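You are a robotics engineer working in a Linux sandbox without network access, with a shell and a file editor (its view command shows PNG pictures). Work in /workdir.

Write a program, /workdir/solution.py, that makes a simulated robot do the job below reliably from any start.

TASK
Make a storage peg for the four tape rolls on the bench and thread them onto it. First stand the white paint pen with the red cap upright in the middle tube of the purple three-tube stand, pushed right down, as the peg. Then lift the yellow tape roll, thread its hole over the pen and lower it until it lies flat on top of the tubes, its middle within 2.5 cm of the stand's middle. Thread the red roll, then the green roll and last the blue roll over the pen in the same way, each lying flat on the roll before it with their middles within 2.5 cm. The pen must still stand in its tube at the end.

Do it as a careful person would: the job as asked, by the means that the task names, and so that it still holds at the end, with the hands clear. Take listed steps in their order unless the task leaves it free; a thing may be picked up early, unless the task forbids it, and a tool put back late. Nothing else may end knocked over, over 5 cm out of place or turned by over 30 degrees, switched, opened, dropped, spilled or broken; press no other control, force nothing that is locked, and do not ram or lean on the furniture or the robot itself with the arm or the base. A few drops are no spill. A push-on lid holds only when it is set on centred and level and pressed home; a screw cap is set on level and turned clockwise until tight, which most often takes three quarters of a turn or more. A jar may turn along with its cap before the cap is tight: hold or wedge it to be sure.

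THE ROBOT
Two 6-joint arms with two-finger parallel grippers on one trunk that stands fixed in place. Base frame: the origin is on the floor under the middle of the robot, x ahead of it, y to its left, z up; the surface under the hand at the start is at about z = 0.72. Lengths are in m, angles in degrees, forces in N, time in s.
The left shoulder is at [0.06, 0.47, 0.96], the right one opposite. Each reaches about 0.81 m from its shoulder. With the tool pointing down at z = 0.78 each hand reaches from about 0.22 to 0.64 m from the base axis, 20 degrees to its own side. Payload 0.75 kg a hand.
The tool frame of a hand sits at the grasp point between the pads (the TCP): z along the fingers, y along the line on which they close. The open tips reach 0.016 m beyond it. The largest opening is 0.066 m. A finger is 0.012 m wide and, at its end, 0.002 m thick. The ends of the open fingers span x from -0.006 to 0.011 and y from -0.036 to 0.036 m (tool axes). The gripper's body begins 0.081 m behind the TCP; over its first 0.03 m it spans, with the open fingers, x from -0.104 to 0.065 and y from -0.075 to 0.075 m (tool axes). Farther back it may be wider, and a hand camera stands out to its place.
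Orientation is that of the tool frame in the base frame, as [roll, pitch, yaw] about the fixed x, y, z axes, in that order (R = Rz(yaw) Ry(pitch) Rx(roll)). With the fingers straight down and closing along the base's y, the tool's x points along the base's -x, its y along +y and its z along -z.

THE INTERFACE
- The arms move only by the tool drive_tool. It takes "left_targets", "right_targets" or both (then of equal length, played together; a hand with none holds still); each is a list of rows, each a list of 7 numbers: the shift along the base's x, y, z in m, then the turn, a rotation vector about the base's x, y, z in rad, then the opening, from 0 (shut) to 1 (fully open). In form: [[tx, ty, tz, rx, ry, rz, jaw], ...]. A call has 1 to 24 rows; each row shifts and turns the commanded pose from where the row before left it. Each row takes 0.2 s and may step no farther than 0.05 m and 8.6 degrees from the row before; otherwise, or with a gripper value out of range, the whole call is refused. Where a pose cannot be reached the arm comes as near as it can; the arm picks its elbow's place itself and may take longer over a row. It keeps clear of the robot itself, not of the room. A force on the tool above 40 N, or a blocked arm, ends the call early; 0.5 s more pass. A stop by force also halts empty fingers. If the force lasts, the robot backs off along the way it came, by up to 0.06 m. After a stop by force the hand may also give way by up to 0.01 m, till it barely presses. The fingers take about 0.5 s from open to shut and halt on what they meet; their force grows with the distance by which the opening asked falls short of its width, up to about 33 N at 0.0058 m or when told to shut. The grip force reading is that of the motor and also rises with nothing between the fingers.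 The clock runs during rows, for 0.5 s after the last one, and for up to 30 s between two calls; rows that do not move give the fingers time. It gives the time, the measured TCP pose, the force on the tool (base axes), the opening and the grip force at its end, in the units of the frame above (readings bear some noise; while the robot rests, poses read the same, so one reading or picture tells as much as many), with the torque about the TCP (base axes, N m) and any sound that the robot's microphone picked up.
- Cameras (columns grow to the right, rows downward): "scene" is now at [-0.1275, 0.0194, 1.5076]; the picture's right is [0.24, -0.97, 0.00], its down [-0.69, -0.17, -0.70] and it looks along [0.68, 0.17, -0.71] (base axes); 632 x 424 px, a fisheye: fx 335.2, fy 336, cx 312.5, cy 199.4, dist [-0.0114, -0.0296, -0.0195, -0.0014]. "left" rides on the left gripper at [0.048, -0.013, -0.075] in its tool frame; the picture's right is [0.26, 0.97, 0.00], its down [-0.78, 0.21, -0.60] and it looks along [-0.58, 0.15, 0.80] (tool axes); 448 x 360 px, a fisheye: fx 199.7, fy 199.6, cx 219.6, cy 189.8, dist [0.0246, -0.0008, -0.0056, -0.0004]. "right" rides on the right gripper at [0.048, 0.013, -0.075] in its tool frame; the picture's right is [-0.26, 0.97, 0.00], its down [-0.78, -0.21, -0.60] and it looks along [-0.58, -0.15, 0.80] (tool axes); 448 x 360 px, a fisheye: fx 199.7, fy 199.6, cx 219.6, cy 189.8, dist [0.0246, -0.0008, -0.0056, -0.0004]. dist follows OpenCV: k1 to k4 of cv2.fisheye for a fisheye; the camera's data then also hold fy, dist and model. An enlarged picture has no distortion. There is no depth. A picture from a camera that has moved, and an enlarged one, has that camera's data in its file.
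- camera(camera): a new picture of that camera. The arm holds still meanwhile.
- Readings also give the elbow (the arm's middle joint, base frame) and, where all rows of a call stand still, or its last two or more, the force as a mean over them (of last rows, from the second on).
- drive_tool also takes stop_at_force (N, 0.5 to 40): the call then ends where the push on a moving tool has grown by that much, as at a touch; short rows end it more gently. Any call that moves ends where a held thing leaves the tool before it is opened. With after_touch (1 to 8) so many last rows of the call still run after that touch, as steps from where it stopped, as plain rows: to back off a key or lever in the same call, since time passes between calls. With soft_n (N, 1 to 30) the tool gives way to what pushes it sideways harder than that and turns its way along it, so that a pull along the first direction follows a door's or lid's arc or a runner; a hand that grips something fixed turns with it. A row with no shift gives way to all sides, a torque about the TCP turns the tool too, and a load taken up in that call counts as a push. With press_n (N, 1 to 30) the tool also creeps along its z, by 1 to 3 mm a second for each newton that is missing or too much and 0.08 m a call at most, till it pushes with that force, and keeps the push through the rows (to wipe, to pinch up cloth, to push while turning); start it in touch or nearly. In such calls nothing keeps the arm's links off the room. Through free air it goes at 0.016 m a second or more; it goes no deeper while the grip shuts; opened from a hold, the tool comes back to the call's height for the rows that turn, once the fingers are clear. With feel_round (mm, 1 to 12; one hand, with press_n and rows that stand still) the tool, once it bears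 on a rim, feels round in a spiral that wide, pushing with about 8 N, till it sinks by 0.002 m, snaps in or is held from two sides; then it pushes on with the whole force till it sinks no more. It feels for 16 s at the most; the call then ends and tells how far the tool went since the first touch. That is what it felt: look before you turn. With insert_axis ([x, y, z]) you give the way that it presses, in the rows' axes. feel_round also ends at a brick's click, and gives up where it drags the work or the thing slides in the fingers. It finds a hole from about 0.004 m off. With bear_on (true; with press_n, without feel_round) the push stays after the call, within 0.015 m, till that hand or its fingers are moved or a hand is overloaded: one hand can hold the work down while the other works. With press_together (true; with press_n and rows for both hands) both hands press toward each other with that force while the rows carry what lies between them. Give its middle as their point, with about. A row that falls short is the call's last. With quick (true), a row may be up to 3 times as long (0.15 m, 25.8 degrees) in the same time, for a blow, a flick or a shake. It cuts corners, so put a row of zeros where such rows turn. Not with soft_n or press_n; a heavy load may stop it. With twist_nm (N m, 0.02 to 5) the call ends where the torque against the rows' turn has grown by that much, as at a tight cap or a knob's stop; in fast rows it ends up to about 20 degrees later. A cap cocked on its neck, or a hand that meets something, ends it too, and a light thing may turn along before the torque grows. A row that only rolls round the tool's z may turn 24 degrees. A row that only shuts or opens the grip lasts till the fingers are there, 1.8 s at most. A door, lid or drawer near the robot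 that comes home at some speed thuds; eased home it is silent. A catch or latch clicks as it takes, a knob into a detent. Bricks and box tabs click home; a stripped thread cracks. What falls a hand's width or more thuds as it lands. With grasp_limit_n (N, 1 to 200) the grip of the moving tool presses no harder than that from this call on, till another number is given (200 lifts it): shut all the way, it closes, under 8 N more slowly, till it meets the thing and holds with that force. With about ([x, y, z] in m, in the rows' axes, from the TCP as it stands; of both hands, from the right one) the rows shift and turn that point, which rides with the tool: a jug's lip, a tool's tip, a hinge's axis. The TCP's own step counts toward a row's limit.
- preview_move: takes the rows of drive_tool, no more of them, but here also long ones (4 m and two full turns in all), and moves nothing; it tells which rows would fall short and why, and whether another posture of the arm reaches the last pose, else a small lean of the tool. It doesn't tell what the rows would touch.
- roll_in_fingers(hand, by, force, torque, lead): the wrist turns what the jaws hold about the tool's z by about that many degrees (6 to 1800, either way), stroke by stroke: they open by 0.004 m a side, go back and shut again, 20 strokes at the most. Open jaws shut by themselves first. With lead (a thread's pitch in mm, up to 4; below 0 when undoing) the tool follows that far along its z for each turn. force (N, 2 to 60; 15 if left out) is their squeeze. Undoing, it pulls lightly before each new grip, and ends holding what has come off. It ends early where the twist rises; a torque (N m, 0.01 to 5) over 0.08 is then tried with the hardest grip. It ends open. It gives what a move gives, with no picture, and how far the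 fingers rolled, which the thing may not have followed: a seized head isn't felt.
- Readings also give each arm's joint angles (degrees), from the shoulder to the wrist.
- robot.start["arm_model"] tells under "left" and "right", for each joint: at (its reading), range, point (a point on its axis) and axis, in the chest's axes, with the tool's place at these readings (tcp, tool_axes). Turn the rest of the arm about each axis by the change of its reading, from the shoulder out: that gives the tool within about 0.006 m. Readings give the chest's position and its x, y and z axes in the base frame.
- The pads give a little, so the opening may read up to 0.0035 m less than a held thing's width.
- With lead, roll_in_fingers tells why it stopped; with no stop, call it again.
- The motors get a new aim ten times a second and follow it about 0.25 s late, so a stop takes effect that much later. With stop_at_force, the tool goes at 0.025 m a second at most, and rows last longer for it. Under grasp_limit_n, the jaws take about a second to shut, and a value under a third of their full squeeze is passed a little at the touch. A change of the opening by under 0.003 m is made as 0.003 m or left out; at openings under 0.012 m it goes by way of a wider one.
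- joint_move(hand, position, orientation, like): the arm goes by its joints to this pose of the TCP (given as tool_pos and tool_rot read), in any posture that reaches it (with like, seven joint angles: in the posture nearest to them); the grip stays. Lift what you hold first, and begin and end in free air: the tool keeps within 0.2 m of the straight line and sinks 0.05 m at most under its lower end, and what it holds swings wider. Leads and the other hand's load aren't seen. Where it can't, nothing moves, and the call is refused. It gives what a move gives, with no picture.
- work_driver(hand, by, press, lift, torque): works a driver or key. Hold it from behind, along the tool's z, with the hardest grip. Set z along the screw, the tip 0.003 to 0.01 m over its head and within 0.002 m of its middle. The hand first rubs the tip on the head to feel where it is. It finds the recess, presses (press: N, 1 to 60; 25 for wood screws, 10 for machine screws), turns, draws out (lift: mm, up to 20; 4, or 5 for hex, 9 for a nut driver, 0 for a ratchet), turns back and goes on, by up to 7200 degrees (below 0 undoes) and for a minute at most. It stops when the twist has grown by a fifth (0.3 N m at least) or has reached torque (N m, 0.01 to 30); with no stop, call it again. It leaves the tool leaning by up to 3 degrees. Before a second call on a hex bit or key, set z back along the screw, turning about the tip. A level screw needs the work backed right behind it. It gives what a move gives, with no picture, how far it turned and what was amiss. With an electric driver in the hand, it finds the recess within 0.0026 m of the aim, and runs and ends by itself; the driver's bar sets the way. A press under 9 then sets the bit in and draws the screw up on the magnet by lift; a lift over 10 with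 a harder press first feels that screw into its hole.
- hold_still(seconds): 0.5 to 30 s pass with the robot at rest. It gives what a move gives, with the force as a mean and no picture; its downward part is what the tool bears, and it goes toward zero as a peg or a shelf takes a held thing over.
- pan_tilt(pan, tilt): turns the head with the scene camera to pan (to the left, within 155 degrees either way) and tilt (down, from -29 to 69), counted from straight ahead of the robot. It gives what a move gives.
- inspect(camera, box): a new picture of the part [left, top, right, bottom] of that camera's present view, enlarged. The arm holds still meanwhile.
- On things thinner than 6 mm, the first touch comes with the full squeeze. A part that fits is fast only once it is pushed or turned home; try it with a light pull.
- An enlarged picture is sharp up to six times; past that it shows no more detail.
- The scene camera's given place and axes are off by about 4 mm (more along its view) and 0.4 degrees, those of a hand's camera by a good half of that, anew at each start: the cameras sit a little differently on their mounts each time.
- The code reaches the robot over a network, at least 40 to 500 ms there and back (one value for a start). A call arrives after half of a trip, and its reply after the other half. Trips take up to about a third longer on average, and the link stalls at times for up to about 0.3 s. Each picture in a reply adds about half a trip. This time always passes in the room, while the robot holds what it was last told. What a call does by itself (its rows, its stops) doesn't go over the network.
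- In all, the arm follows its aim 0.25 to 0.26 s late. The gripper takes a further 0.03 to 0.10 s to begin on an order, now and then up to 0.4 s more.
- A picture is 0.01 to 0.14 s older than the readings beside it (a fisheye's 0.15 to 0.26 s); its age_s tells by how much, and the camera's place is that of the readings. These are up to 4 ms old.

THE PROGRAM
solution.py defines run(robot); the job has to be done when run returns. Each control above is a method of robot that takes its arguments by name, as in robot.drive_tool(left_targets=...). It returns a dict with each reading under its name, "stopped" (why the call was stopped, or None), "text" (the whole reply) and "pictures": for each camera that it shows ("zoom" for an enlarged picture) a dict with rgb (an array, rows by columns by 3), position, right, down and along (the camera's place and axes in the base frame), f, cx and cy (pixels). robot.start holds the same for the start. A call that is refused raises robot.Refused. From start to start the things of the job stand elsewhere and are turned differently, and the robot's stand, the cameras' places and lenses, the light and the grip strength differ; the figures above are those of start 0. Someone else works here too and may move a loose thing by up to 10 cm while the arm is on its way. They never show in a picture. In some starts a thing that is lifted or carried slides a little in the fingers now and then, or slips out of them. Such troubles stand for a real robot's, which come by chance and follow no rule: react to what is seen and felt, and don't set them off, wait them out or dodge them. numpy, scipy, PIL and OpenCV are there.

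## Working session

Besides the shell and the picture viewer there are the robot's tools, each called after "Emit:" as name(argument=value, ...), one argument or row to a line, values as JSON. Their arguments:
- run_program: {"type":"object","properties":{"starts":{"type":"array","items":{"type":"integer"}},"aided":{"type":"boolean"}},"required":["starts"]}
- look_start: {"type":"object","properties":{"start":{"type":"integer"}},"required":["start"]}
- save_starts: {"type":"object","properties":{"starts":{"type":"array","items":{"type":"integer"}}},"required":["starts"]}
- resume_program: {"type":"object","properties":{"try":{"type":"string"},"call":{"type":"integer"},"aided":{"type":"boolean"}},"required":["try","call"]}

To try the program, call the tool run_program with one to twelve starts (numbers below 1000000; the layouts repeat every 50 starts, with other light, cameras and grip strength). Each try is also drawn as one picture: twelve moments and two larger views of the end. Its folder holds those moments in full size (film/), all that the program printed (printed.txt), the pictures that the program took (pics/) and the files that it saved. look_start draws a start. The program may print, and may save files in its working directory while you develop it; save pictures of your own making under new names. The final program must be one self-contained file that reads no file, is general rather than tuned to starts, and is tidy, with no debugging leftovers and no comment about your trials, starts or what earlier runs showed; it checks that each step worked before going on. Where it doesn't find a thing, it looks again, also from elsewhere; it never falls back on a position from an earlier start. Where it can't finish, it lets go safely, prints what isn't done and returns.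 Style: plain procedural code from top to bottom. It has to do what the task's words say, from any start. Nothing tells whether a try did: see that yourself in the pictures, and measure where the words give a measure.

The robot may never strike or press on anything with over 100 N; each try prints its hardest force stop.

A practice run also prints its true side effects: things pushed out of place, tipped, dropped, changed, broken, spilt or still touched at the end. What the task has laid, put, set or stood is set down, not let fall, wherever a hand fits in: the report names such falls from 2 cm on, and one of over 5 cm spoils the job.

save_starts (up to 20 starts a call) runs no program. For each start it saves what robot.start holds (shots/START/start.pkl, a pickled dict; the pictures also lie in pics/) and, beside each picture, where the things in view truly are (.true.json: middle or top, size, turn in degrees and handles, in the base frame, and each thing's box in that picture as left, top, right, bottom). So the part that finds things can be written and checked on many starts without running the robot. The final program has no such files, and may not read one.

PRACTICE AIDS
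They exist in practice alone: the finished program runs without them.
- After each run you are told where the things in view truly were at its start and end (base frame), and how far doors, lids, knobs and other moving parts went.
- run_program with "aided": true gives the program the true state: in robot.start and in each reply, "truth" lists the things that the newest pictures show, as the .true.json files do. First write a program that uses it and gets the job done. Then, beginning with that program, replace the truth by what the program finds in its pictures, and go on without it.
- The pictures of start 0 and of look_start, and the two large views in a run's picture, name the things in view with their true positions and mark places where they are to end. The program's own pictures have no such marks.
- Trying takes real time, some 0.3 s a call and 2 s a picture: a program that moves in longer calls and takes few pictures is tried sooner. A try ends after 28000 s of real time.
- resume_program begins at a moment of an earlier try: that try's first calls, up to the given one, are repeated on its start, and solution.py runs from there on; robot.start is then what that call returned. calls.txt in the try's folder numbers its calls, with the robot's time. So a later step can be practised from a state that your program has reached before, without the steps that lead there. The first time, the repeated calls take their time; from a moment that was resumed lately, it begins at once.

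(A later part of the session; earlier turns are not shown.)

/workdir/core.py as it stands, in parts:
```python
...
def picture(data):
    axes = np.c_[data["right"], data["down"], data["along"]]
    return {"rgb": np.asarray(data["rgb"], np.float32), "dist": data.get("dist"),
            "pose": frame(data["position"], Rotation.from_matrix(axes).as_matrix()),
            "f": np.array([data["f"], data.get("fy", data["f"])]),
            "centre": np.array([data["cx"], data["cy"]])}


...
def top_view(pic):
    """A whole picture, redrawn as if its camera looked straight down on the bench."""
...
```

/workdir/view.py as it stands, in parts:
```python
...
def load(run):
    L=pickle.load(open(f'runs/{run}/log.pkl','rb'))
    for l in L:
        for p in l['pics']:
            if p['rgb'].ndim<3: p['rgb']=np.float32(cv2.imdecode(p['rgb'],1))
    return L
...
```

```bash
cd /workdir && cat > pl.sh <<'E'
#!/bin/bash
# pl.sh run from to : log lines between two call numbers, without the stand fits
awk -v a=$2 -v b=$3 '{ if (match($0,/^   #[0-9]+/)) n=substr($0,5,RLENGTH-4)+0; if (n>=a && n<=b) print }' runs/$1/printed.txt | grep -v 'locate stand\|^>find\|^<find' | cut -c1-${4:-190}
E
chmod +x pl.sh; ./pl.sh 015_start6 172 225 260
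```

```text
   #174 t232.9 l n11 p[0.3301, 0.4807, 0.9878] q[-5, -21, 0, 126, 4, 66, -22] F[12.6, 0.1, 0.7] w0.0655
<put_in_place True
>put_in_place ['green'] call 174
GRIP green left z [0.64, 0.0, -0.77] x [-0.77, 0.0, -0.64] heading -60 cost 2.0
>pick_up ['green', 'left', np.int64(-60)] call 176
   #177 t236.2 l n10 p[0.474, 0.3762, 0.9215] q[-3, 9, 0, 116, 52, 47, -97] F[-12.3, 0.3, 2.8] w0.0655
   #178 t237.9 l n5 p[0.4766, 0.3736, 0.8225] q[-2, 23, 0, 120, 69, 38, -119] F[0.7, 1.0, 6.8] w0.0655
 [179] locate green sup 1.00 [440.7 319.5 723.9] ax[ 0.6 -1.6 57.3] d[-16.  -16.1  -6.1   1.6   0.6  -3.6]
   #180 t239.3 l n3 p[0.4718, 0.347, 0.7729] q[3, 30, 0, 121, 80, 32, -130] F[2.6, 0.8, 5.9] w0.0655
 [181] locate green sup 0.05 REJECTED [471.2 321.5 787.2] ax[ 0.7 -1.7 57.3] d[30.5  2.  63.3  0.1  0.1 -1. ]
<pick_up False
   #182 t243.6 l n17 p[0.329, 0.4788, 0.9773] q[-4, -20, 0, 127, 4, 65, -22] F[13.9, 0.1, 0.4] w0.0655
GRIP green left z [0.64, 0.0, -0.77] x [-0.77, 0.0, -0.64] heading -60 cost 2.2
>pick_up ['green', 'left', np.int64(-60)] call 184
   #185 t246.8 l n9 p[0.5125, 0.3319, 0.9196] q[4, 15, 0, 108, 50, 44, -88] F[-12.4, 2.0, 2.7] w0.0655
   #186 t248.5 l n5 p[0.5153, 0.3294, 0.8218] q[4, 28, 0, 110, 66, 36, -110] F[2.6, 1.6, 4.7] w0.0655
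 [187] locate green sup 0.99 [476.6 277.1 720.3] ax[ 0.6 -1.8 57.3] d[-17.2 -14.1  -9.7   1.8   0.6  -1.3]
   #188 t250.1 l n4 p[0.5223, 0.3088, 0.7996] q[8, 31, 0, 111, 76, 30, -120] F[-10.6, 7.8, 33.1] w0.0657
   #189 t251.2 l n2 p[0.5231, 0.3078, 0.7996] q[8, 31, 0, 111, 77, 29, -120] F[-0.9, 0.6, 1.2] w0.0655 STOP stopped in row 2 (left hand): the force on the tool passed its limit at 40 N (the readings are from after the stop); the commanded pose is now the measu
   TEXT ['stopped in row 2 (left hand): the force on the tool passed its limit at 40 N (the readings are from after the stop); the commanded pose is now the measured one']
<pick_up False
   #190 t255.0 l n16 p[0.3378, 0.479, 0.99] q[-4, -20, 0, 125, 3, 66, -21] F[13.1, 0.6, 2.0] w0.0655
GRIP green left z [0.64, 0.0, -0.77] x [-0.77, 0.0, -0.64] heading -60 cost 2.2
>pick_up ['green', 'left', np.int64(-60)] call 192
   #193 t258.2 l n9 p[0.5132, 0.3348, 0.9206] q[4, 15, 0, 107, 50, 45, -88] F[-12.0, 2.3, 2.2] w0.0655
   #194 t259.8 l n5 p[0.5122, 0.3325, 0.8227] q[4, 27, 0, 111, 66, 36, -110] F[1.7, 1.5, 6.8] w0.0655
 [195] locate green sup 0.99 [477.3 276.6 720.6] ax[ 0.5 -1.7 57.3] d[-16.5 -17.   -9.4   1.7   0.5  -3.6]
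   #196 t261.6 l n4 p[0.5296, 0.3069, 0.8144] q[8, 30, 0, 110, 77, 30, -121] F[3.8, -1.9, -0.5] w0.0655 STOP stopped in row 4 (left hand): the force on the tool passed its limit at 40 N (the readings are from after the stop); the commanded pose is now the meas
   TEXT ['stopped in row 4 (left hand): the force on the tool passed its limit at 40 N (the readings are from after the stop); the commanded pose is now the measured one']
<pick_up False
   #197 t265.7 l n16 p[0.3309, 0.486, 0.9849] q[-6, -20, 0, 126, 3, 66, -21] F[13.2, 0.8, 0.5] w0.0655
GRIP green left z [0.64, 0.0, -0.77] x [-0.77, 0.0, -0.64] heading -60 cost 2.2
>pick_up ['green', 'left', np.int64(-60)] call 199
   #200 t268.8 l n9 p[0.5101, 0.3292, 0.9209] q[4, 15, 0, 108, 50, 44, -89] F[-12.5, 1.5, 2.4] w0.0655
   #201 t270.4 l n5 p[0.5144, 0.3291, 0.8217] q[4, 28, 0, 111, 66, 36, -110] F[2.7, 1.8, 5.6] w0.0655
 [202] locate green sup 0.99 [477.2 276.8 720.7] ax[ 0.6 -1.8 57.3] d[-16.5 -14.4  -9.3   1.8   0.7  -4.2]
   #203 t271.8 l n3 p[0.5057, 0.3017, 0.7695] q[9, 34, 0, 112, 77, 29, -119] F[-8.1, 2.3, 7.2] w0.0655
 [204] locate green sup 0.94 [478.2 272.2 722.4] ax[ 0.3 -1.6 57.3] d[ 1.  -4.6  1.7 -0.3 -0.3 -2. ]
   #205 t273.3 l n2 p[0.5056, 0.3012, 0.7684] q[9, 34, 0, 112, 77, 29, -119] F[-8.0, 3.5, 6.9] w0.0334
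   #206 t274.7 l n4 p[0.5109, 0.2907, 0.746] q[11, 39, 0, 109, 81, 28, -123] F[-9.5, 3.4, 7.8] w0.0334
   #207 t276.3 l n5 p[0.5127, 0.2897, 0.7359] q[11, 41, 0, 108, 84, 28, -126] F[-13.6, 4.7, 14.8] w0.0338 press
   #208 t277.9 l n5 p[0.5132, 0.2895, 0.736] q[11, 41, 0, 108, 84, 28, -126] F[-9.3, 3.5, 12.4] w0.0338 press
   #209 t278.8 l n1 p[0.5131, 0.2895, 0.7359] q[11, 41, 0, 108, 84, 28, -126] F[7.5, -2.2, -2.8] w0.0336
   #210 t279.6 l n1 p[0.5128, 0.2895, 0.7359] q[11, 41, 0, 108, 84, 28, -126] F[8.1, -2.2, -5.5] w0.0334
   #211 t280.4 l n1 p[0.5124, 0.2895, 0.7359] q[11, 41, 0, 108, 84, 28, -126] F[11.2, -2.5, -7.3] w0.0334
   #212 t281.2 l n1 p[0.5114, 0.2898, 0.736] q[11, 41, 0, 108, 83, 28, -125] F[11.2, -2.9, -7.5] w0.0336
   #213 t282.4 l n2 p[0.5103, 0.2904, 0.7362] q[11, 40, 0, 108, 83, 28, -125] F[8.7, -0.5, -0.1] w0.0097
<pick_up True
>bring ['green', 'left'] call 213
   #214 t287.8 l n24 p[0.506, 0.0888, 0.9151] q[34, 31, 0, 81, 34, 41, -57] F[-14.6, 9.3, 0.2] w0.0097
   #215 t289.6 l n6 p[0.4409, -0.0519, 0.9145] q[49, 40, 0, 65, 25, 41, -40] F[-14.4, 16.4, -1.7] w0.0095
>lower ['green', 'left'] call 215
   #216 t292.4 r n11 p[0.3736, -0.1748, 0.9589] q[32, 0, 0, 122, 55, 32, -80] F[-10.1, -6.7, 0.3] w0.0659
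MEASURE [217, 218] green sup 0.76 off [ 6.3  5.3 97.5] ax [3.9 4.7] dguess [ 2.2  5.8 19.7] tilt 6 ERR [ 0.3  0.3 -0.5]
   #219 t294.8 l n5 p[0.4164, -0.0624, 0.8948] q[54, 41, 0, 67, 14, 38, -32] F[2.7, -2.3, 5.1] w0.0095
   #220 t295.6 l n1 p[0.4176, -0.0632, 0.8973] q[54, 41, 0, 66, 13, 39, -31] F[-13.0, 17.7, -1.0] w0.0095
MEASURE [221, 222] green sup 0.72 off [-18.4  -4.9  76.8] ax [ 0.9 -0.7] dguess [-2.2  0.9  0.1] tilt 1 ERR [-0.4  1.1 -0.2]
   #223 t299.1 l n11 p[0.4336, -0.0586, 0.8308] q[52, 47, 0, 69, 19, 29, -39] F[1.8, -2.9, 5.7] w0.0095
   #224 t300.0 l n1 p[0.4362, -0.0578, 0.8283] q[52, 48, 0, 68, 18, 29, -39] F[-14.0, 16.1, 3.0] w0.0095
MEASURE [225, 226] green sup 0.72 off [2.5 1.  7. ] ax [-0.6  0. ] dguess [ 3.2  0.2 -0.9] tilt 1 ERR [-1.5  0.   1. ]
```

View /workdir/runs/015_start6/film.png

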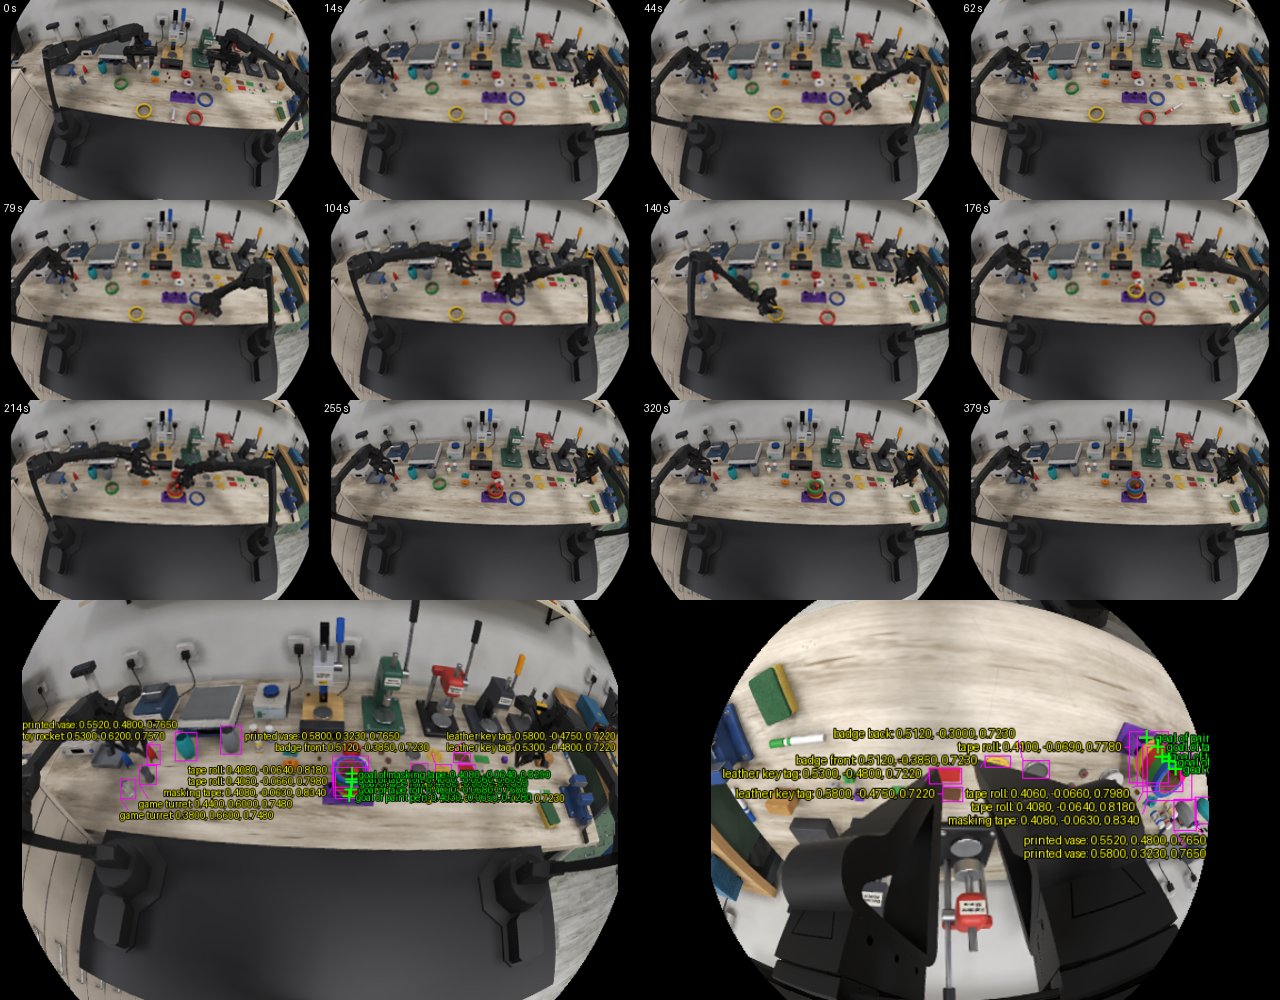

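```bash
cd /workdir && ls runs/015_start6/pics | head -12; cat mont.py; cat > t12.py <<'E'
import json,glob,sys
from core import *
from mont import mont
def loadpic(f):
    d=json.load(open(f[:-4]+'.json')); d['rgb']=cv2.imread(f)[...,::-1]; 
    if 'f' not in d: d['f']=d['fx']
    return picture(d)
if __name__=='__main__':
    ims=[]
    for r in (6,10,23,11,16,9):
        f=sorted(glob.glob(f'runs/015_start{r}/pics/*scene.png'))[1]
        p=loadpic(f); ims.append(np.uint8(top_view(p)['rgb'][...,::-1]))
    cv2.imwrite('m.png',np.vstack([np.hstack(ims[i:i+2]) for i in (0,2,4)]))
E
python3 t12.py; cat $(ls runs/015_start6/pics/*scene.json | head -2 | tail -1)
```

```text
000_left.json
000_left.png
000_right.json
000_right.png
000_scene.json
000_scene.png
001_left.json
001_left.png
003_right.json
003_right.png
007_scene.json
007_scene.png
import sys,cv2,numpy as np
def mont(files,out='m.png',cols=3,size=448):
    ims=[]
    for f in files:
        im=cv2.imread(f) if isinstance(f,str) else f
        s=size/max(im.shape[:2]); im=cv2.resize(im,None,fx=s,fy=s,interpolation=cv2.INTER_CUBIC if s>1 else cv2.INTER_AREA)
        if isinstance(f,str): cv2.putText(im,f.split('/')[-1][:-4],(3,14),0,0.5,(255,0,255),1)
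        ims.append(im)
    H=max(i.shape[0] for i in ims); W=max(i.shape[1] for i in ims)
    ims=[cv2.copyMakeBorder(i,0,H-i.shape[0],0,W-i.shape[1],0) for i in ims]
    while len(ims)%cols: ims.append(np.zeros_like(ims[0]))
    cv2.imwrite(out,np.vstack([np.hstack(ims[i:i+cols]) for i in range(0,len(ims),cols)]))
if __name__=='__main__':
    mont(sys.argv[3:],cols=int(sys.argv[1]),size=int(sys.argv[2]))
{"position": [-0.1332, 0.0039, 1.4959], "right": [0.0535, -0.9986, 0.0], "down": [-0.8079, -0.0433, -0.5877], "along": [0.5869, 0.0314, -0.8091], "f": 335.2, "cx": 312.5, "cy": 199.4, "fy": 336.0, "dist": [-0.0114, -0.0296, -0.0195, -0.0014], "model": "fisheye", "age_s": 0.2}
```

View /workdir/m.png

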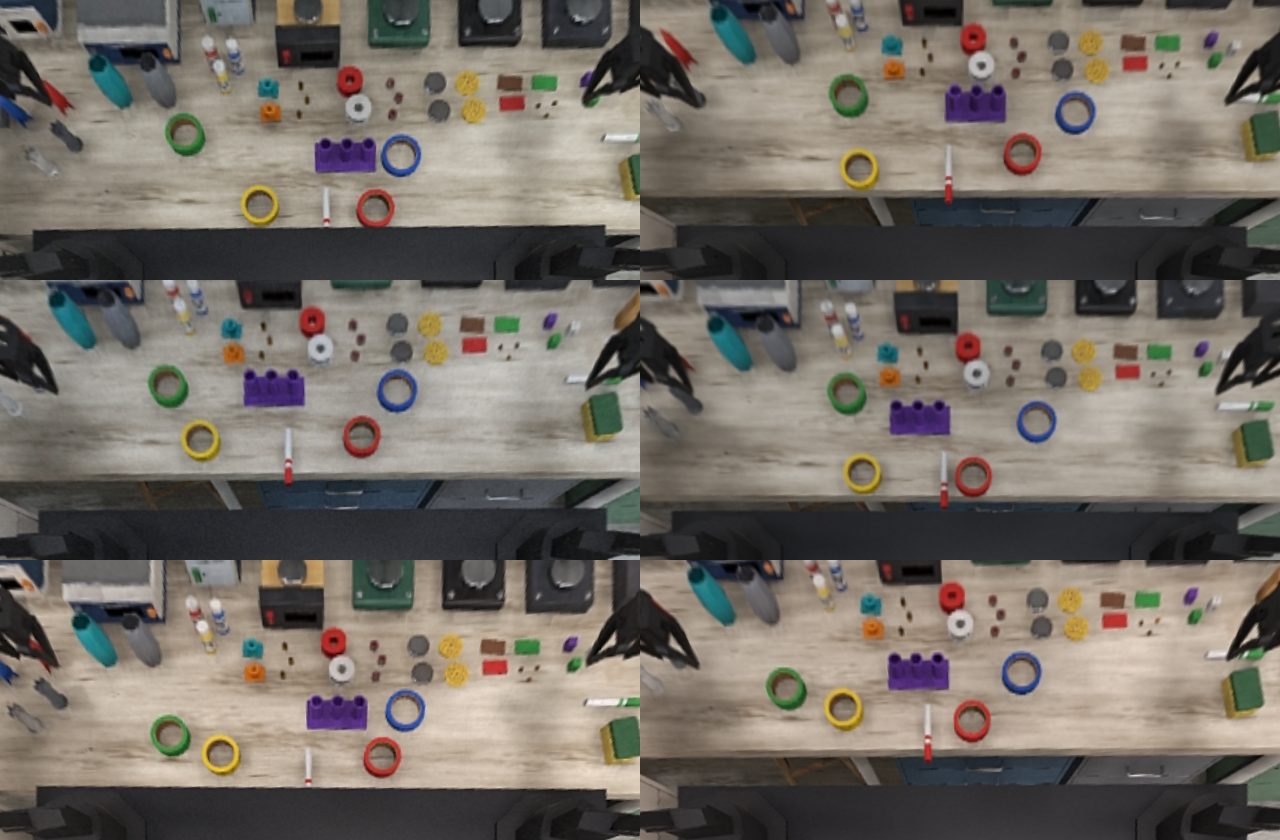

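```bash
cd /workdir && for r in 6 10 9 23 11 16; do echo == $r; grep 'GRIP\| cap sup\|<sits' runs/015_start$r/printed.txt | cut -c1-170 | grep -v '<sits'; done; ./pl.sh 015_start10 50 88 230
```

```text
== 6
GRIP pen right z [-0.97, 0.0, 0.26] x [-0.26, 0.0, -0.97] heading 0 cost 4.9
GRIP pen right z [-0.77, 0.0, -0.64] x [-0.64, 0.0, 0.77] heading 0 cost 2.4
GRIP yellow left z [0.64, 0.0, -0.77] x [-0.77, 0.0, -0.64] heading -90 cost 3.7
MEASURE [130, 131] cap sup 0.50 off [-8.   1.7 -0.7] ax [-2.8 -3.6] dguess [-9.4 -0.3  0.5] TRUE [-15.  -6. 115.] tilt 10 ERR [ 1.3  0.4 -1.1]
GRIP red right z [0.64, 0.0, -0.77] x [-0.77, 0.0, -0.64] heading 90 cost 3.8
MEASURE [172, 173] cap sup 0.66 off [-1.5  3.2 -0.4] ax [-7.1 -4.3] dguess [6.5 1.5 0.3] TRUE [-15.  -6. 115.] tilt 10 ERR [-0.7  0.5 -1.7]
GRIP green left z [0.64, 0.0, -0.77] x [-0.77, 0.0, -0.64] heading -60 cost 2.0
GRIP green left z [0.64, 0.0, -0.77] x [-0.77, 0.0, -0.64] heading -60 cost 2.2
GRIP green left z [0.64, 0.0, -0.77] x [-0.77, 0.0, -0.64] heading -60 cost 2.2
GRIP green left z [0.64, 0.0, -0.77] x [-0.77, 0.0, -0.64] heading -60 cost 2.2
MEASURE [238, 239] cap sup 0.84 off [2.7 1.5 1.4] ax [-9.5 -3.6] dguess [ 4.2 -1.6  1.8] TRUE [-15.  -6. 115.] tilt 10 ERR [-1.3  0.4 -0.4]
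GRIP blue right z [0.64, 0.0, -0.77] x [-0.77, 0.0, -0.64] heading -20 cost 2.4
MEASURE [281, 282] cap sup 0.73 off [ 1.5  1.9 -0.1] ax [-8.5 -3.8] dguess [-1.2  0.3 -1.5] TRUE [-15.  -6. 115.] tilt 10 ERR [-0.7  0.3 -1.7]
== 10
GRIP pen right z [-0.77, 0.0, -0.64] x [-0.64, 0.0, 0.77] heading 0 cost 3.2
GRIP yellow left z [0.64, 0.0, -0.77] x [-0.77, 0.0, -0.64] heading -80 cost 2.6
GRIP yellow left z [0.64, 0.0, -0.77] x [-0.77, 0.0, -0.64] heading 30 cost 2.5
MEASURE [157, 158] cap sup 0.61 off [-1.3 -7.1 -0.4] ax [-3.6 -1.9] dguess [-1.6 -7.7  0.4] TRUE [ -7. -12. 115.] tilt 8 ERR [-1.5  1.1 -0.7]
GRIP red right z [0.64, 0.0, -0.77] x [-0.77, 0.0, -0.64] heading -10 cost 2.4
MEASURE [200, 201] cap sup 0.84 off [0.5 2.7 0.3] ax [-7.9 -2.3] dguess [1.8 9.8 0.7] TRUE [-14.  -2. 115.] tilt 9 ERR [-1.3  0.1 -0.9]
GRIP green left z [0.64, 0.0, -0.77] x [-0.77, 0.0, -0.64] heading -60 cost 2.4
MEASURE [278, 279] cap sup 0.93 off [3.2 1.5 0.9] ax [-9.5 -1.5] dguess [ 2.7 -1.2  0.6]
GRIP blue right z [0.64, 0.0, -0.77] x [-0.77, 0.0, -0.64] heading 60 cost 2.3
MEASURE [320, 321] cap sup 0.79 off [3.1 1.6 0.3] ax [-9.1 -1.7] dguess [-0.2  0.1 -0.6] TRUE [-14.  -2. 115.] tilt 9 ERR [-1.2  0.3 -1.2]
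== 9
GRIP pen left z [-0.77, 0.0, -0.64] x [-0.64, 0.0, 0.77] heading 0 cost 2.5
GRIP yellow left z [0.64, 0.0, -0.77] x [-0.77, 0.0, -0.64] heading -70 cost 2.1
MEASURE [93, 94] cap sup 0.60 off [-10.2  -0.9  -0.9] ax [-1.2 -2.8] dguess [-12.8  -1.    0.2] TRUE [-13.  -8. 115.] tilt 9 ERR [ 0.3  1.4 -1.1]
GRIP red left z [0.64, 0.0, -0.77] x [-0.77, 0.0, -0.64] heading -10 cost 2.8
MEASURE [136, 137] cap sup 0.62 off [-8.6 -0.5 -0.8] ax [-2.3 -3.1] dguess [1.6 0.4 0.1] TRUE [-13.  -8. 115.] tilt 9 ERR [-0.2  1.3 -1. ]
GRIP green left z [0.64, 0.0, -0.77] x [-0.77, 0.0, -0.64] heading -50 cost 1.8
MEASURE [178, 179] cap sup 0.92 off [ 1.4 -0.2 -0.1] ax [-8.  -3.5] dguess [10.   0.3  0.7] TRUE [-13.  -8. 115.] tilt 9 ERR [-1.6  0.8 -1.5]
GRIP blue right z [0.71, 0.0, -0.71] x [-0.71, 0.0, -0.71] heading 70 cost 2.8
MEASURE [220, 221] cap sup 0.87 off [3.3 0.7 0.3] ax [-8.7 -4.1] dguess [1.9 0.9 0.5] TRUE [-13.  -8. 115.] tilt 9 ERR [-1.3  0.5 -1.3]
== 23
GRIP pen left z [-0.77, 0.0, -0.64] x [-0.64, 0.0, 0.77] heading 0 cost 2.7
GRIP yellow left z [0.64, 0.0, -0.77] x [-0.77, 0.0, -0.64] heading -70 cost 2.2
MEASURE [96, 97] cap sup 1.00 off [ 1.2 -1.6 -1.2] ax [-0.9  0.1] dguess [ 0.7  0.8 -0. ] TRUE [  1.  -2. 115.] tilt 0 ERR [-1.5  0.5 -1.2]
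GRIP red left z [0.64, 0.0, -0.77] x [-0.77, 0.0, -0.64] heading -30 cost 3.5
MEASURE [140, 141] cap sup 0.88 off [ 1.4 -1.6 -1. ] ax [-1.1  0. ] dguess [0.1 0.  0.1] TRUE [  1.  -2. 115.] tilt 0 ERR [-1.7  0.5 -1.1]
GRIP green left z [0.64, 0.0, -0.77] x [-0.77, 0.0, -0.64] heading -50 cost 2.1
MEASURE [183, 184] cap sup 1.00 off [ 0.6 -1.5 -1. ] ax [-0.7 -0. ] dguess [-0.8  0.1 -0. ] TRUE [  1.  -2. 115.] tilt 0 ERR [-1.8  0.4 -1. ]
GRIP blue right z [0.77, 0.0, -0.64] x [-0.64, 0.0, -0.77] heading 70 cost 2.7
MEASURE [226, 227] cap sup 1.00 off [ 1.3 -1.8 -0.9] ax [-1.  0.] dguess [ 0.6 -0.3  0.1] TRUE [  1.  -2. 115.] tilt 0 ERR [-1.7  0.3 -0.9]
== 11
GRIP pen left z [-0.87, 0.0, -0.5] x [-0.5, 0.0, 0.87] heading 0 cost 6.9
GRIP yellow left z [0.64, 0.0, -0.77] x [-0.77, 0.0, -0.64] heading -80 cost 3.2
MEASURE [96, 97] cap sup 0.99 off [-1.6 -2.  -1.1] ax [-0.2 -0.5] dguess [ 0.3 -0.1  0.1] TRUE [ -2.  -2. 115.] tilt 0 ERR [-0.  -1.1 -1.1]
GRIP red left z [0.64, 0.0, -0.77] x [-0.77, 0.0, -0.64] heading -40 cost 4.0
GRIP red left z [0.64, 0.0, -0.77] x [-0.77, 0.0, -0.64] heading -20 cost 2.8
MEASURE [150, 151] cap sup 0.78 off [-0.6 -1.2 -0.4] ax [-0.6 -0.6] dguess [0.9 0.8 0.8] TRUE [ -2.  -2. 115.] tilt 0 ERR [ 0.2 -0.4 -0.4]
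GRIP green left z [0.64, 0.0, -0.77] x [-0.77, 0.0, -0.64] heading -60 cost 2.3
MEASURE [192, 193] cap sup 0.96 off [-1.5 -1.1 -0.5] ax [-0.1 -0.6] dguess [-0.9  0.1 -0.2] TRUE [ -1.  -2. 115.] tilt 0 ERR [-0.7 -0.3 -0.6]
GRIP blue right z [0.64, 0.0, -0.77] x [-0.77, 0.0, -0.64] heading -20 cost 2.5
MEASURE [234, 235] cap sup 0.84 off [ 1.8 -0.6 -3.9] ax [-0.2 -0.6] dguess [ 3.4  0.5 -3.4] TRUE [ -1.  -2. 115.] tilt 0 ERR [ 2.5  0.1 -3.9]
== 16
GRIP pen left z [-0.97, 0.0, 0.26] x [-0.26, 0.0, -0.97] heading 0 cost 4.4
GRIP pen left z [-0.97, 0.0, 0.26] x [-0.26, 0.0, -0.97] heading 0 cost 4.6
GRIP pen left z [-0.77, 0.0, -0.64] x [-0.64, 0.0, 0.77] heading 0 cost 2.4
GRIP yellow left z [0.64, 0.0, -0.77] x [-0.77, 0.0, -0.64] heading -80 cost 3.4
MEASURE [160, 161] cap sup 1.00 off [ 2.2 -2.4 -0.8] ax [-0.5  0.2] dguess [ 0.8 -0.2  0. ] TRUE [  2.  -2. 115.] tilt 0 ERR [-0.8  0.1 -0.8]
GRIP red right z [0.64, 0.0, -0.77] x [-0.77, 0.0, -0.64] heading 90 cost 3.5
GRIP red right z [0.64, 0.0, -0.77] x [-0.77, 0.0, -0.64] heading 90 cost 3.5
MEASURE [222, 223] cap sup 0.80 off [ 2.8 -2.2 -0.3] ax [-1.   0.1] dguess [0.5 0.1 0.5] TRUE [  3.  -3. 115.] tilt 0 ERR [-2.3  1.  -0.3]
GRIP green left z [0.64, 0.0, -0.77] x [-0.77, 0.0, -0.64] heading -70 cost 2.3
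MEASURE [264, 265] cap sup 0.87 off [ 1.8 -2.2  0.2] ax [-0.8  0.1] dguess [-1.   0.   0.5] TRUE [  3.  -2. 115.] tilt 0 ERR [-2.8  0.   0.2]
GRIP blue right z [0.64, 0.0, -0.77] x [-0.77, 0.0, -0.64] heading -20 cost 2.4
MEASURE [304, 305] cap sup 0.91 off [ 1.6 -2.  -0.1] ax [-0.6  0. ] dguess [-0.2  0.2 -0.3] TRUE [  2.  -2. 115.] tilt 0 ERR [-1.5  0.  -0.1]
   #50 t64.3 r n1 p[0.3331, -0.477, 0.998] q[-4, -19, 0, 122, 4, 71, -21] F[12.0, -0.2, 1.6] w0.0335
>sits_well ['pen', 'left'] call 50
MEASURE [51, 52] pen sup 0.67 off [ 0.3  0.6 -0.8] ax [-0.1  0. ] dguess [ 0.3  0.6 -0.8] TRUE [ 1.  1. 61.] tilt 0 ERR [-0.8 -0.3 -0.3]
<sits_well True
   #53 t68.2 l n12 p[0.3299, 0.4797, 0.9904] q[-5, -21, 0, 126, 4, 66, -22] F[12.3, 0.2, 1.6] w0.0659
<put_in_place True
>put_in_place ['yellow'] call 53
GRIP yellow left z [0.64, 0.0, -0.77] x [-0.77, 0.0, -0.64] heading -80 cost 2.6
>pick_up ['yellow', 'left', np.int64(-80)] call 55
   #56 t71.8 l n11 p[0.3989, 0.2814, 0.9213] q[11, 5, 0, 122, 52, 50, -102] F[-12.1, 3.9, 1.5] w0.0659
   #57 t73.5 l n5 p[0.4029, 0.2787, 0.8219] q[11, 20, 0, 126, 69, 40, -126] F[4.6, 1.1, 5.2] w0.0659
 [58] locate yellow sup 1.00 [363.6 235.4 724. ] ax[ 0.5 -0.1 57.3] d[ -6.8 -13.8  -6.    0.1   0.5  -3.2]
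   #59 t75.0 l n3 p[0.3998, 0.2517, 0.7715] q[16, 29, 0, 124, 81, 36, -136] F[-9.3, 3.6, 7.0] w0.0659
 [60] locate yellow sup 0.98 [363.5 234.3 723.8] ax[ 0.6 -0.1 57.3] d[-0.1 -1.1 -0.2  0.   0.1 -0.3]
   #61 t76.5 l n2 p[0.4004, 0.2509, 0.7698] q[16, 29, 0, 124, 81, 35, -136] F[-6.0, 3.3, 3.2] w0.034
   #62 t78.0 l n4 p[0.4009, 0.2402, 0.7475] q[18, 34, 0, 122, 86, 35, -140] F[-8.8, 4.5, 7.6] w0.034
   #63 t79.7 l n5 p[0.4008, 0.2391, 0.7372] q[18, 36, 0, 122, 88, 35, -142] F[-8.7, 5.0, 7.7] w0.034 press
   #64 t81.3 l n5 p[0.4018, 0.2388, 0.7369] q[18, 36, 0, 122, 88, 35, -143] F[-9.7, 3.7, 8.0] w0.0336 press
   #65 t82.2 l n1 p[0.4011, 0.2387, 0.737] q[18, 36, 0, 122, 88, 35, -143] F[8.9, -2.1, -6.8] w0.0343
   #66 t83.0 l n1 p[0.3996, 0.2394, 0.7369] q[18, 36, 0, 122, 87, 35, -142] F[11.1, -3.4, -9.2] w0.0342
   #67 t83.9 l n1 p[0.3987, 0.2398, 0.7373] q[18, 36, 0, 122, 87, 35, -142] F[10.6, -3.7, -10.0] w0.0342
   #68 t85.1 l n2 p[0.3981, 0.2397, 0.7372] q[18, 36, 0, 122, 87, 35, -142] F[9.7, -3.3, -1.6] w0.009
<pick_up True
>bring ['yellow', 'left'] call 68
   #69 t90.6 l n24 p[0.4874, 0.1527, 0.9157] q[30, 24, 0, 89, 26, 46, -50] F[-13.6, 8.7, -0.1] w0.0066
   #70 t93.7 l n12 p[0.5502, -0.0115, 0.9063] q[46, 50, 0, 49, -7, 43, 8] F[-20.2, 21.5, -1.8] w0.0064
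>lower ['yellow', 'left'] call 70
   #71 t96.7 r n11 p[0.493, -0.1507, 0.9528] q[26, 20, 0, 96, 50, 41, -76] F[-10.2, -5.9, 1.9] w0.0655
MEASURE [72, 73] yellow sup 0.76 off [  8.3  -5.3 122.4] ax [-6.4  9. ] dguess [ 3.9 -4.6 12.7] tilt 11 ERR [-0.7  0.7  0.4]
<lower False
>lay_down ['left', 0.92] call 73
   #74 t102.9 l n23 p[0.3983, 0.2384, 0.9323] q[18, 6, 0, 118, 51, 50, -94] F[12.8, -6.3, -5.0] w0.0064
   #75 t105.9 l n12 p[0.3965, 0.2409, 0.7618] q[18, 31, 0, 124, 84, 35, -138] F[-8.4, 3.8, 6.0] w0.0064
   #76 t106.9 l n1 p[0.398, 0.2394, 0.7555] q[18, 32, 0, 123, 84, 35, -138] F[-7.6, 4.5, 5.7] w0.0064
   #77 t108.5 l n5 p[0.3972, 0.2392, 0.7452] q[18, 34, 0, 123, 86, 35, -140] F[-9.6, 4.0, 7.5] w0.0064 press
   #78 t110.2 l n5 p[0.3994, 0.2382, 0.7435] q[18, 35, 0, 122, 87, 35, -141] F[-7.3, 2.6, 10.8] w0.0063 press
   #79 t111.8 l n5 p[0.3997, 0.238, 0.7435] q[18, 35, 0, 122, 87, 35, -141] F[-7.4, 2.8, 10.8] w0.0063 press
   #80 t112.7 l n1 p[0.3996, 0.2379, 0.7437] q[18, 35, 0, 122, 88, 35, -142] F[13.4, -3.0, -1.7] w0.0063
   #81 t113.5 l n1 p[0.3984, 0.2383, 0.7437] q[18, 34, 0, 123, 87, 35, -142] F[10.1, -2.7, -4.4] w0.0063
   #82 t114.4 l n1 p[0.3972, 0.2387, 0.7437] q[18, 34, 0, 123, 87, 35, -141] F[10.3, -3.9, -6.7] w0.0063
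   #83 t115.3 l n1 p[0.3964, 0.2389, 0.7435] q[18, 34, 0, 123, 86, 35, -141] F[8.5, -2.3, -8.1] w0.0063
   #84 t117.4 l n2 p[0.3963, 0.2389, 0.7436] q[18, 34, 0, 123, 86, 35, -141] F[1.8, 0.8, 0.1] w0.0343
   #85 t119.6 l n8 p[0.3938, 0.2484, 0.7967] q[17, 24, 0, 125, 74, 37, -127] F[10.4, -4.2, -10.5] w0.0343
<lay_down None
<bring False
   #86 t123.9 l n18 p[0.3346, 0.4781, 0.9859] q[-3, -20, 0, 126, 3, 65, -20] F[12.2, 0.3, 0.2] w0.0343
>sits_well ['yellow', 'right'] call 86
MEASURE [87, 88] yellow sup 0.03 REJECTED off [ 98.4 136.4  75.7] ax [-1.2  0.2] dguess [ 98.4 136.4  75.7] tilt 0 ERR [  77.4 -173.6  123.7]
<sits_well False
```

```bash
cd /workdir && ./pl.sh 015_start16 17 50 330; ./pl.sh 015_start16 165 200 330
```

```text
   #17 t15.7 r n11 p[0.3289, -0.4761, 0.9861] q[-4, -21, 0, 126, 4, 66, -21] F[11.5, -0.7, 3.4] w0.066
   #18 t18.3 l n10 p[0.301, 0.101, 0.9217] q[52, 35, 0, 68, 12, 99, 31] F[-11.1, 13.7, -1.0] w0.066
 [20] locate pen sup 0.70 [317.1  32.  728.7] ax[-57.2   1.6   2.5] d[ 9.7  0.4  0.6 -0.1  2.5 -1.6]
   #21 t22.0 l n11 p[0.332, 0.4778, 0.9876] q[-5, -20, 0, 125, 5, 66, -22] F[10.4, 0.3, 3.1] w0.066
>plan_shift ['pen', 100] call 21
<plan_shift ['left', '[11.2 -0.  76.5] ax[-55.3   0.   14.8]', 0, '[417.5 183.9 728.1] ax[-49.6 -28.6   0. ]']
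>shift_over ['pen', 'left', 0] call 21
GRIP pen left z [-0.97, 0.0, 0.26] x [-0.26, 0.0, -0.97] heading 0 cost 4.4
>pick_up ['pen', 'left', 0] call 21
   #22 t28.4 l n24 p[0.2844, 0.0665, 0.9213] q[54, 30, 0, 75, 15, 85, -117] F[-10.6, 13.0, -2.4] w0.066
   #23 t29.4 l n2 p[0.2525, 0.0377, 0.9157] q[59, 34, 0, 70, 16, 88, -124] F[-9.2, 15.9, -2.9] w0.066
   #24 t31.1 l n5 p[0.2527, 0.0366, 0.831] q[60, 39, 0, 78, 15, 73, -128] F[2.0, -2.5, 4.3] w0.066
 [25] locate pen sup 0.84 [323.8  31.9 728.4] ax[-57.3   1.6   1. ] d[ 6.7 -0.1 -0.4 -0.1 -1.5 -0. ]
   #26 t32.5 l n3 p[0.2512, 0.0334, 0.7799] q[61, 44, 0, 79, 15, 66, -128] F[1.6, -3.4, 4.2] w0.066
 [27] locate pen sup 0.82 [323.7  31.4 727.1] ax[-57.3   1.3   1. ] d[-0.1 -0.5 -1.3 -0.1  0.1  0.3]
   #28 t34.1 l n2 p[0.2513, 0.0341, 0.7781] q[61, 44, 0, 79, 15, 66, -128] F[2.3, -3.3, 3.8] w0.034
   #29 t35.5 l n4 p[0.2463, 0.0337, 0.7543] q[61, 46, 0, 80, 16, 63, -129] F[2.6, -2.6, 4.3] w0.034
   #30 t37.1 l n5 p[0.2446, 0.0349, 0.7396] q[61, 48, 0, 80, 16, 61, -129] F[-1.9, 4.7, 5.2] w0.034 press
   #31 t38.8 l n5 p[0.2448, 0.0344, 0.7392] q[61, 48, 0, 80, 16, 61, -129] F[-0.5, 2.8, 11.1] w0.0347 press
   #32 t39.6 l n1 p[0.2444, 0.0344, 0.7394] q[61, 48, 0, 80, 16, 61, -129] F[-3.0, 5.0, -2.6] w0.034
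   #33 t40.5 l n1 p[0.2442, 0.0344, 0.7406] q[61, 48, 0, 80, 16, 62, -129] F[-3.6, 5.8, -4.1] w0.034
   #34 t41.7 l n2 p[0.2439, 0.034, 0.7409] q[61, 48, 0, 80, 16, 62, -129] F[-0.6, 2.2, 0.5] w0.0146
<pick_up True
>lay_down ['left', 0.82] call 34
   #35 t44.0 l n14 p[0.2441, 0.0363, 0.7945] q[61, 42, 0, 80, 15, 68, -127] F[2.4, -3.9, 0.6] w0.0 STOP stopped in row 6 (left hand): the held thing left the tool; the commanded pose is now the measured one
   TEXT ['stopped in row 6 (left hand): the held thing left the tool; the commanded pose is now the measured one']
   #36 t45.6 l n2 p[0.2442, 0.0362, 0.7944] q[61, 42, 0, 80, 15, 68, -127] F[2.4, -3.6, -0.4] w0.034
   #37 t47.9 l n8 p[0.2479, 0.0376, 0.8425] q[61, 38, 0, 77, 14, 76, -125] F[-1.5, 0.3, -8.3] w0.034
<lay_down None
<shift_over None
   #38 t53.3 l n24 p[0.3712, 0.388, 0.9754] q[13, -7, 0, 115, 4, 69, -42] F[13.8, -3.4, 2.4] w0.034
   #39 t55.2 l n6 p[0.3318, 0.475, 0.9905] q[-2, -20, 0, 124, 1, 67, -18] F[11.2, -2.0, 1.5] w0.034
 [43] locate pen sup 0.20 REJECTED [598.  782.9 724. ] ax[-30.8 -48.3   1.9] d[-9.1 12.4 -4.1 -1.6  1.1  2.5]
 [44] locate pen sup 0.11 REJECTED [303.5 -36.  725.7] ax[-19.7 -53.8  -0.5] d[-3.4  1.7 -2.4  0.4 -0.2 -0.1]
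 [45] locate pen sup 0.13 REJECTED [729.9 146.4 767. ] ax[-55.6 -13.9   0.4] d[ 46.7 131.3  38.9  -0.2   0.4  -0.9]
   #46 t60.1 r n10 p[0.3016, -0.1, 0.9232] q[51, 35, 0, 68, 12, 100, 31] F[-13.1, -14.2, -2.0] w0.066
 [48] locate pen sup 0.16 REJECTED [ 578.1 -534.6  727.7] ax[-7.1 56.9 -0.3] d[-0.8  0.2 -0.4 -0.3 -0.  -2.9]
 [49] locate pen sup 0.59 [322.4  -2.  730.9] ax[-57.2  -3.6  -1.4] d[ 5.3  7.8  2.8 -0.1 -1.4  3.6]
   #50 t64.2 r n11 p[0.3331, -0.4789, 0.984] q[-5, -20, 0, 126, 5, 66, -23] F[10.9, -0.3, 3.5] w0.066
>plan_shift ['pen', 100] call 50
<plan_shift ['left', '[11.2 -0.  76.5] ax[-55.3   0.   14.8]', 0, '[417.5 183.9 728.1] ax[-49.6 -28.6   0. ]']
>shift_over ['pen', 'left', 0] call 50
GRIP pen left z [-0.97, 0.0, 0.26] x [-0.26, 0.0, -0.97] heading 0 cost 4.6
>pick_up ['pen', 'left', 0] call 50
   #165 t231.0 r n14 p[0.335, -0.1805, 0.92] q[30, 4, 0, 124, 55, 43, -97] F[-9.7, -6.9, 1.9] w0.066
   #166 t232.7 r n5 p[0.3349, -0.1767, 0.8237] q[31, 19, 0, 127, 74, 35, -124] F[2.3, -0.3, 5.3] w0.066
 [167] locate red sup 0.99 [ 295.3 -147.   728.6] ax[ 0.   0.2 57.3] d[-3.6  6.  -1.4 -0.2  0.   1.5]
   #168 t234.2 r n3 p[0.3334, -0.1559, 0.777] q[34, 28, 0, 125, 87, 32, -135] F[-6.4, -6.4, 6.1] w0.066
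 [169] locate red sup 0.96 [ 297.  -144.3  730.6] ax[ 0.1 -0.3 57.3] d[ 1.7  2.7  2.   0.6  0.1 -4.3]
   #170 t235.8 r n2 p[0.3339, -0.1552, 0.7757] q[34, 28, 0, 125, 87, 32, -135] F[-8.4, -5.2, 7.1] w0.034
   #171 t237.2 r n4 p[0.3341, -0.1438, 0.7548] q[36, 33, 0, 122, 92, 32, -139] F[-6.5, -7.0, 7.5] w0.034
   #172 t238.9 r n5 p[0.3332, -0.1436, 0.7429] q[36, 35, 0, 122, 95, 32, -142] F[-7.6, -5.5, 7.6] w0.034 press
   #173 t240.5 r n5 p[0.3349, -0.143, 0.7404] q[36, 36, 0, 122, 96, 32, -144] F[-8.6, -7.8, 11.2] w0.0347 press
   #174 t242.2 r n5 p[0.3359, -0.1431, 0.7404] q[36, 36, 0, 122, 96, 32, -144] F[-5.7, -6.6, 8.9] w0.0343 press
   #175 t243.0 r n1 p[0.335, -0.1436, 0.7404] q[36, 36, 0, 122, 96, 32, -144] F[10.1, 6.0, -7.0] w0.0343
   #176 t243.8 r n1 p[0.3339, -0.144, 0.7403] q[36, 35, 0, 122, 96, 32, -143] F[10.1, 5.6, -8.1] w0.0343
   #177 t244.7 r n1 p[0.3326, -0.1448, 0.7405] q[36, 35, 0, 122, 95, 32, -143] F[9.7, 5.8, -9.0] w0.0343
   #178 t245.5 r n1 p[0.332, -0.1453, 0.7406] q[36, 35, 0, 122, 95, 32, -142] F[8.4, 5.5, -9.4] w0.034
   #179 t246.8 r n2 p[0.3311, -0.1464, 0.7407] q[36, 35, 0, 122, 94, 32, -141] F[5.8, 1.5, -2.2] w0.0099
<pick_up True
>bring ['red', 'right'] call 179
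   #180 t248.9 r n22 p[0.3313, -0.1448, 0.7921] q[36, 26, 0, 123, 80, 32, -126] F[2.6, 0.8, 0.1] w0.0 STOP stopped in row 5 (right hand): the held thing left the tool; the commanded pose is now the measured one
   TEXT ['stopped in row 5 (right hand): the held thing left the tool; the commanded pose is now the measured one']
<bring False
   #181 t253.7 r n21 p[0.3302, -0.477, 0.9821] q[-4, -21, 0, 127, 3, 65, -20] F[13.3, -0.1, 0.7] w0.0
>sits_well ['red', 'left'] call 181
   #182 t256.8 l n12 p[0.399, 0.0736, 0.9508] q[39, 16, 0, 101, 51, 37, -75] F[-8.9, 8.4, 1.1] w0.066
MEASURE [183, 184] red sup 0.09 REJECTED off [-106.3  -33.1   -2.8] ax [ 4.3 -8. ] dguess [-106.3  -33.1   -2.8] tilt 0 ERR [ 7.7 75.9 65.2]
<sits_well False
   #185 t260.4 l n11 p[0.3288, 0.4747, 0.9846] q[-3, -21, 0, 127, 3, 65, -20] F[11.1, -0.5, 1.0] w0.066
GRIP red right z [0.64, 0.0, -0.77] x [-0.77, 0.0, -0.64] heading 90 cost 3.5
>pick_up ['red', 'right', np.int64(90)] call 187
   #188 t264.8 r n14 p[0.3346, -0.1803, 0.9222] q[30, 4, 0, 124, 55, 44, -98] F[-9.5, -6.4, 1.4] w0.066
   #189 t266.6 r n6 p[0.3341, -0.1754, 0.8237] q[31, 19, 0, 128, 75, 35, -124] F[3.1, 0.5, 4.6] w0.066
 [190] locate red sup 1.00 [ 290.5 -146.5  728.7] ax[-0.1  0.2 57.3] d[-5.9  6.5 -1.3 -0.2 -0.1 -3. ]
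   #191 t268.2 r n3 p[0.3289, -0.1539, 0.7761] q[35, 28, 0, 125, 87, 31, -134] F[-6.4, -6.1, 6.7] w0.066
 [192] locate red sup 0.96 [ 292.2 -144.3  730.2] ax[ 0.2 -0.3 57.3] d[ 1.7  2.2  1.5  0.5  0.3 -0.5]
   #193 t269.8 r n2 p[0.3292, -0.1532, 0.7749] q[35, 28, 0, 125, 87, 31, -135] F[-7.8, -5.1, 6.1] w0.034
   #194 t271.0 r n3 p[0.329, -0.1443, 0.7533] q[36, 33, 0, 123, 94, 32, -141] F[-6.9, -7.1, 7.7] w0.034
   #195 t272.6 r n5 p[0.3285, -0.1446, 0.742] q[36, 35, 0, 123, 97, 32, -145] F[-6.8, -6.0, 7.1] w0.034 press
   #196 t274.3 r n5 p[0.3292, -0.1435, 0.7406] q[36, 35, 0, 123, 98, 32, -146] F[-8.6, -8.5, 11.8] w0.0337 press
   #197 t275.9 r n5 p[0.3294, -0.1434, 0.7407] q[36, 35, 0, 123, 98, 32, -146] F[-6.5, -8.1, 12.8] w0.0333 press
   #198 t276.8 r n1 p[0.329, -0.1434, 0.7406] q[36, 35, 0, 123, 98, 32, -146] F[8.9, 5.7, -2.6] w0.034
   #199 t277.6 r n1 p[0.3287, -0.1434, 0.7407] q[36, 35, 0, 123, 98, 32, -146] F[6.7, 5.4, -6.2] w0.0343
   #200 t278.5 r n1 p[0.3282, -0.1439, 0.7408] q[36, 35, 0, 123, 98, 32, -145] F[9.3, 5.8, -8.1] w0.0343
```

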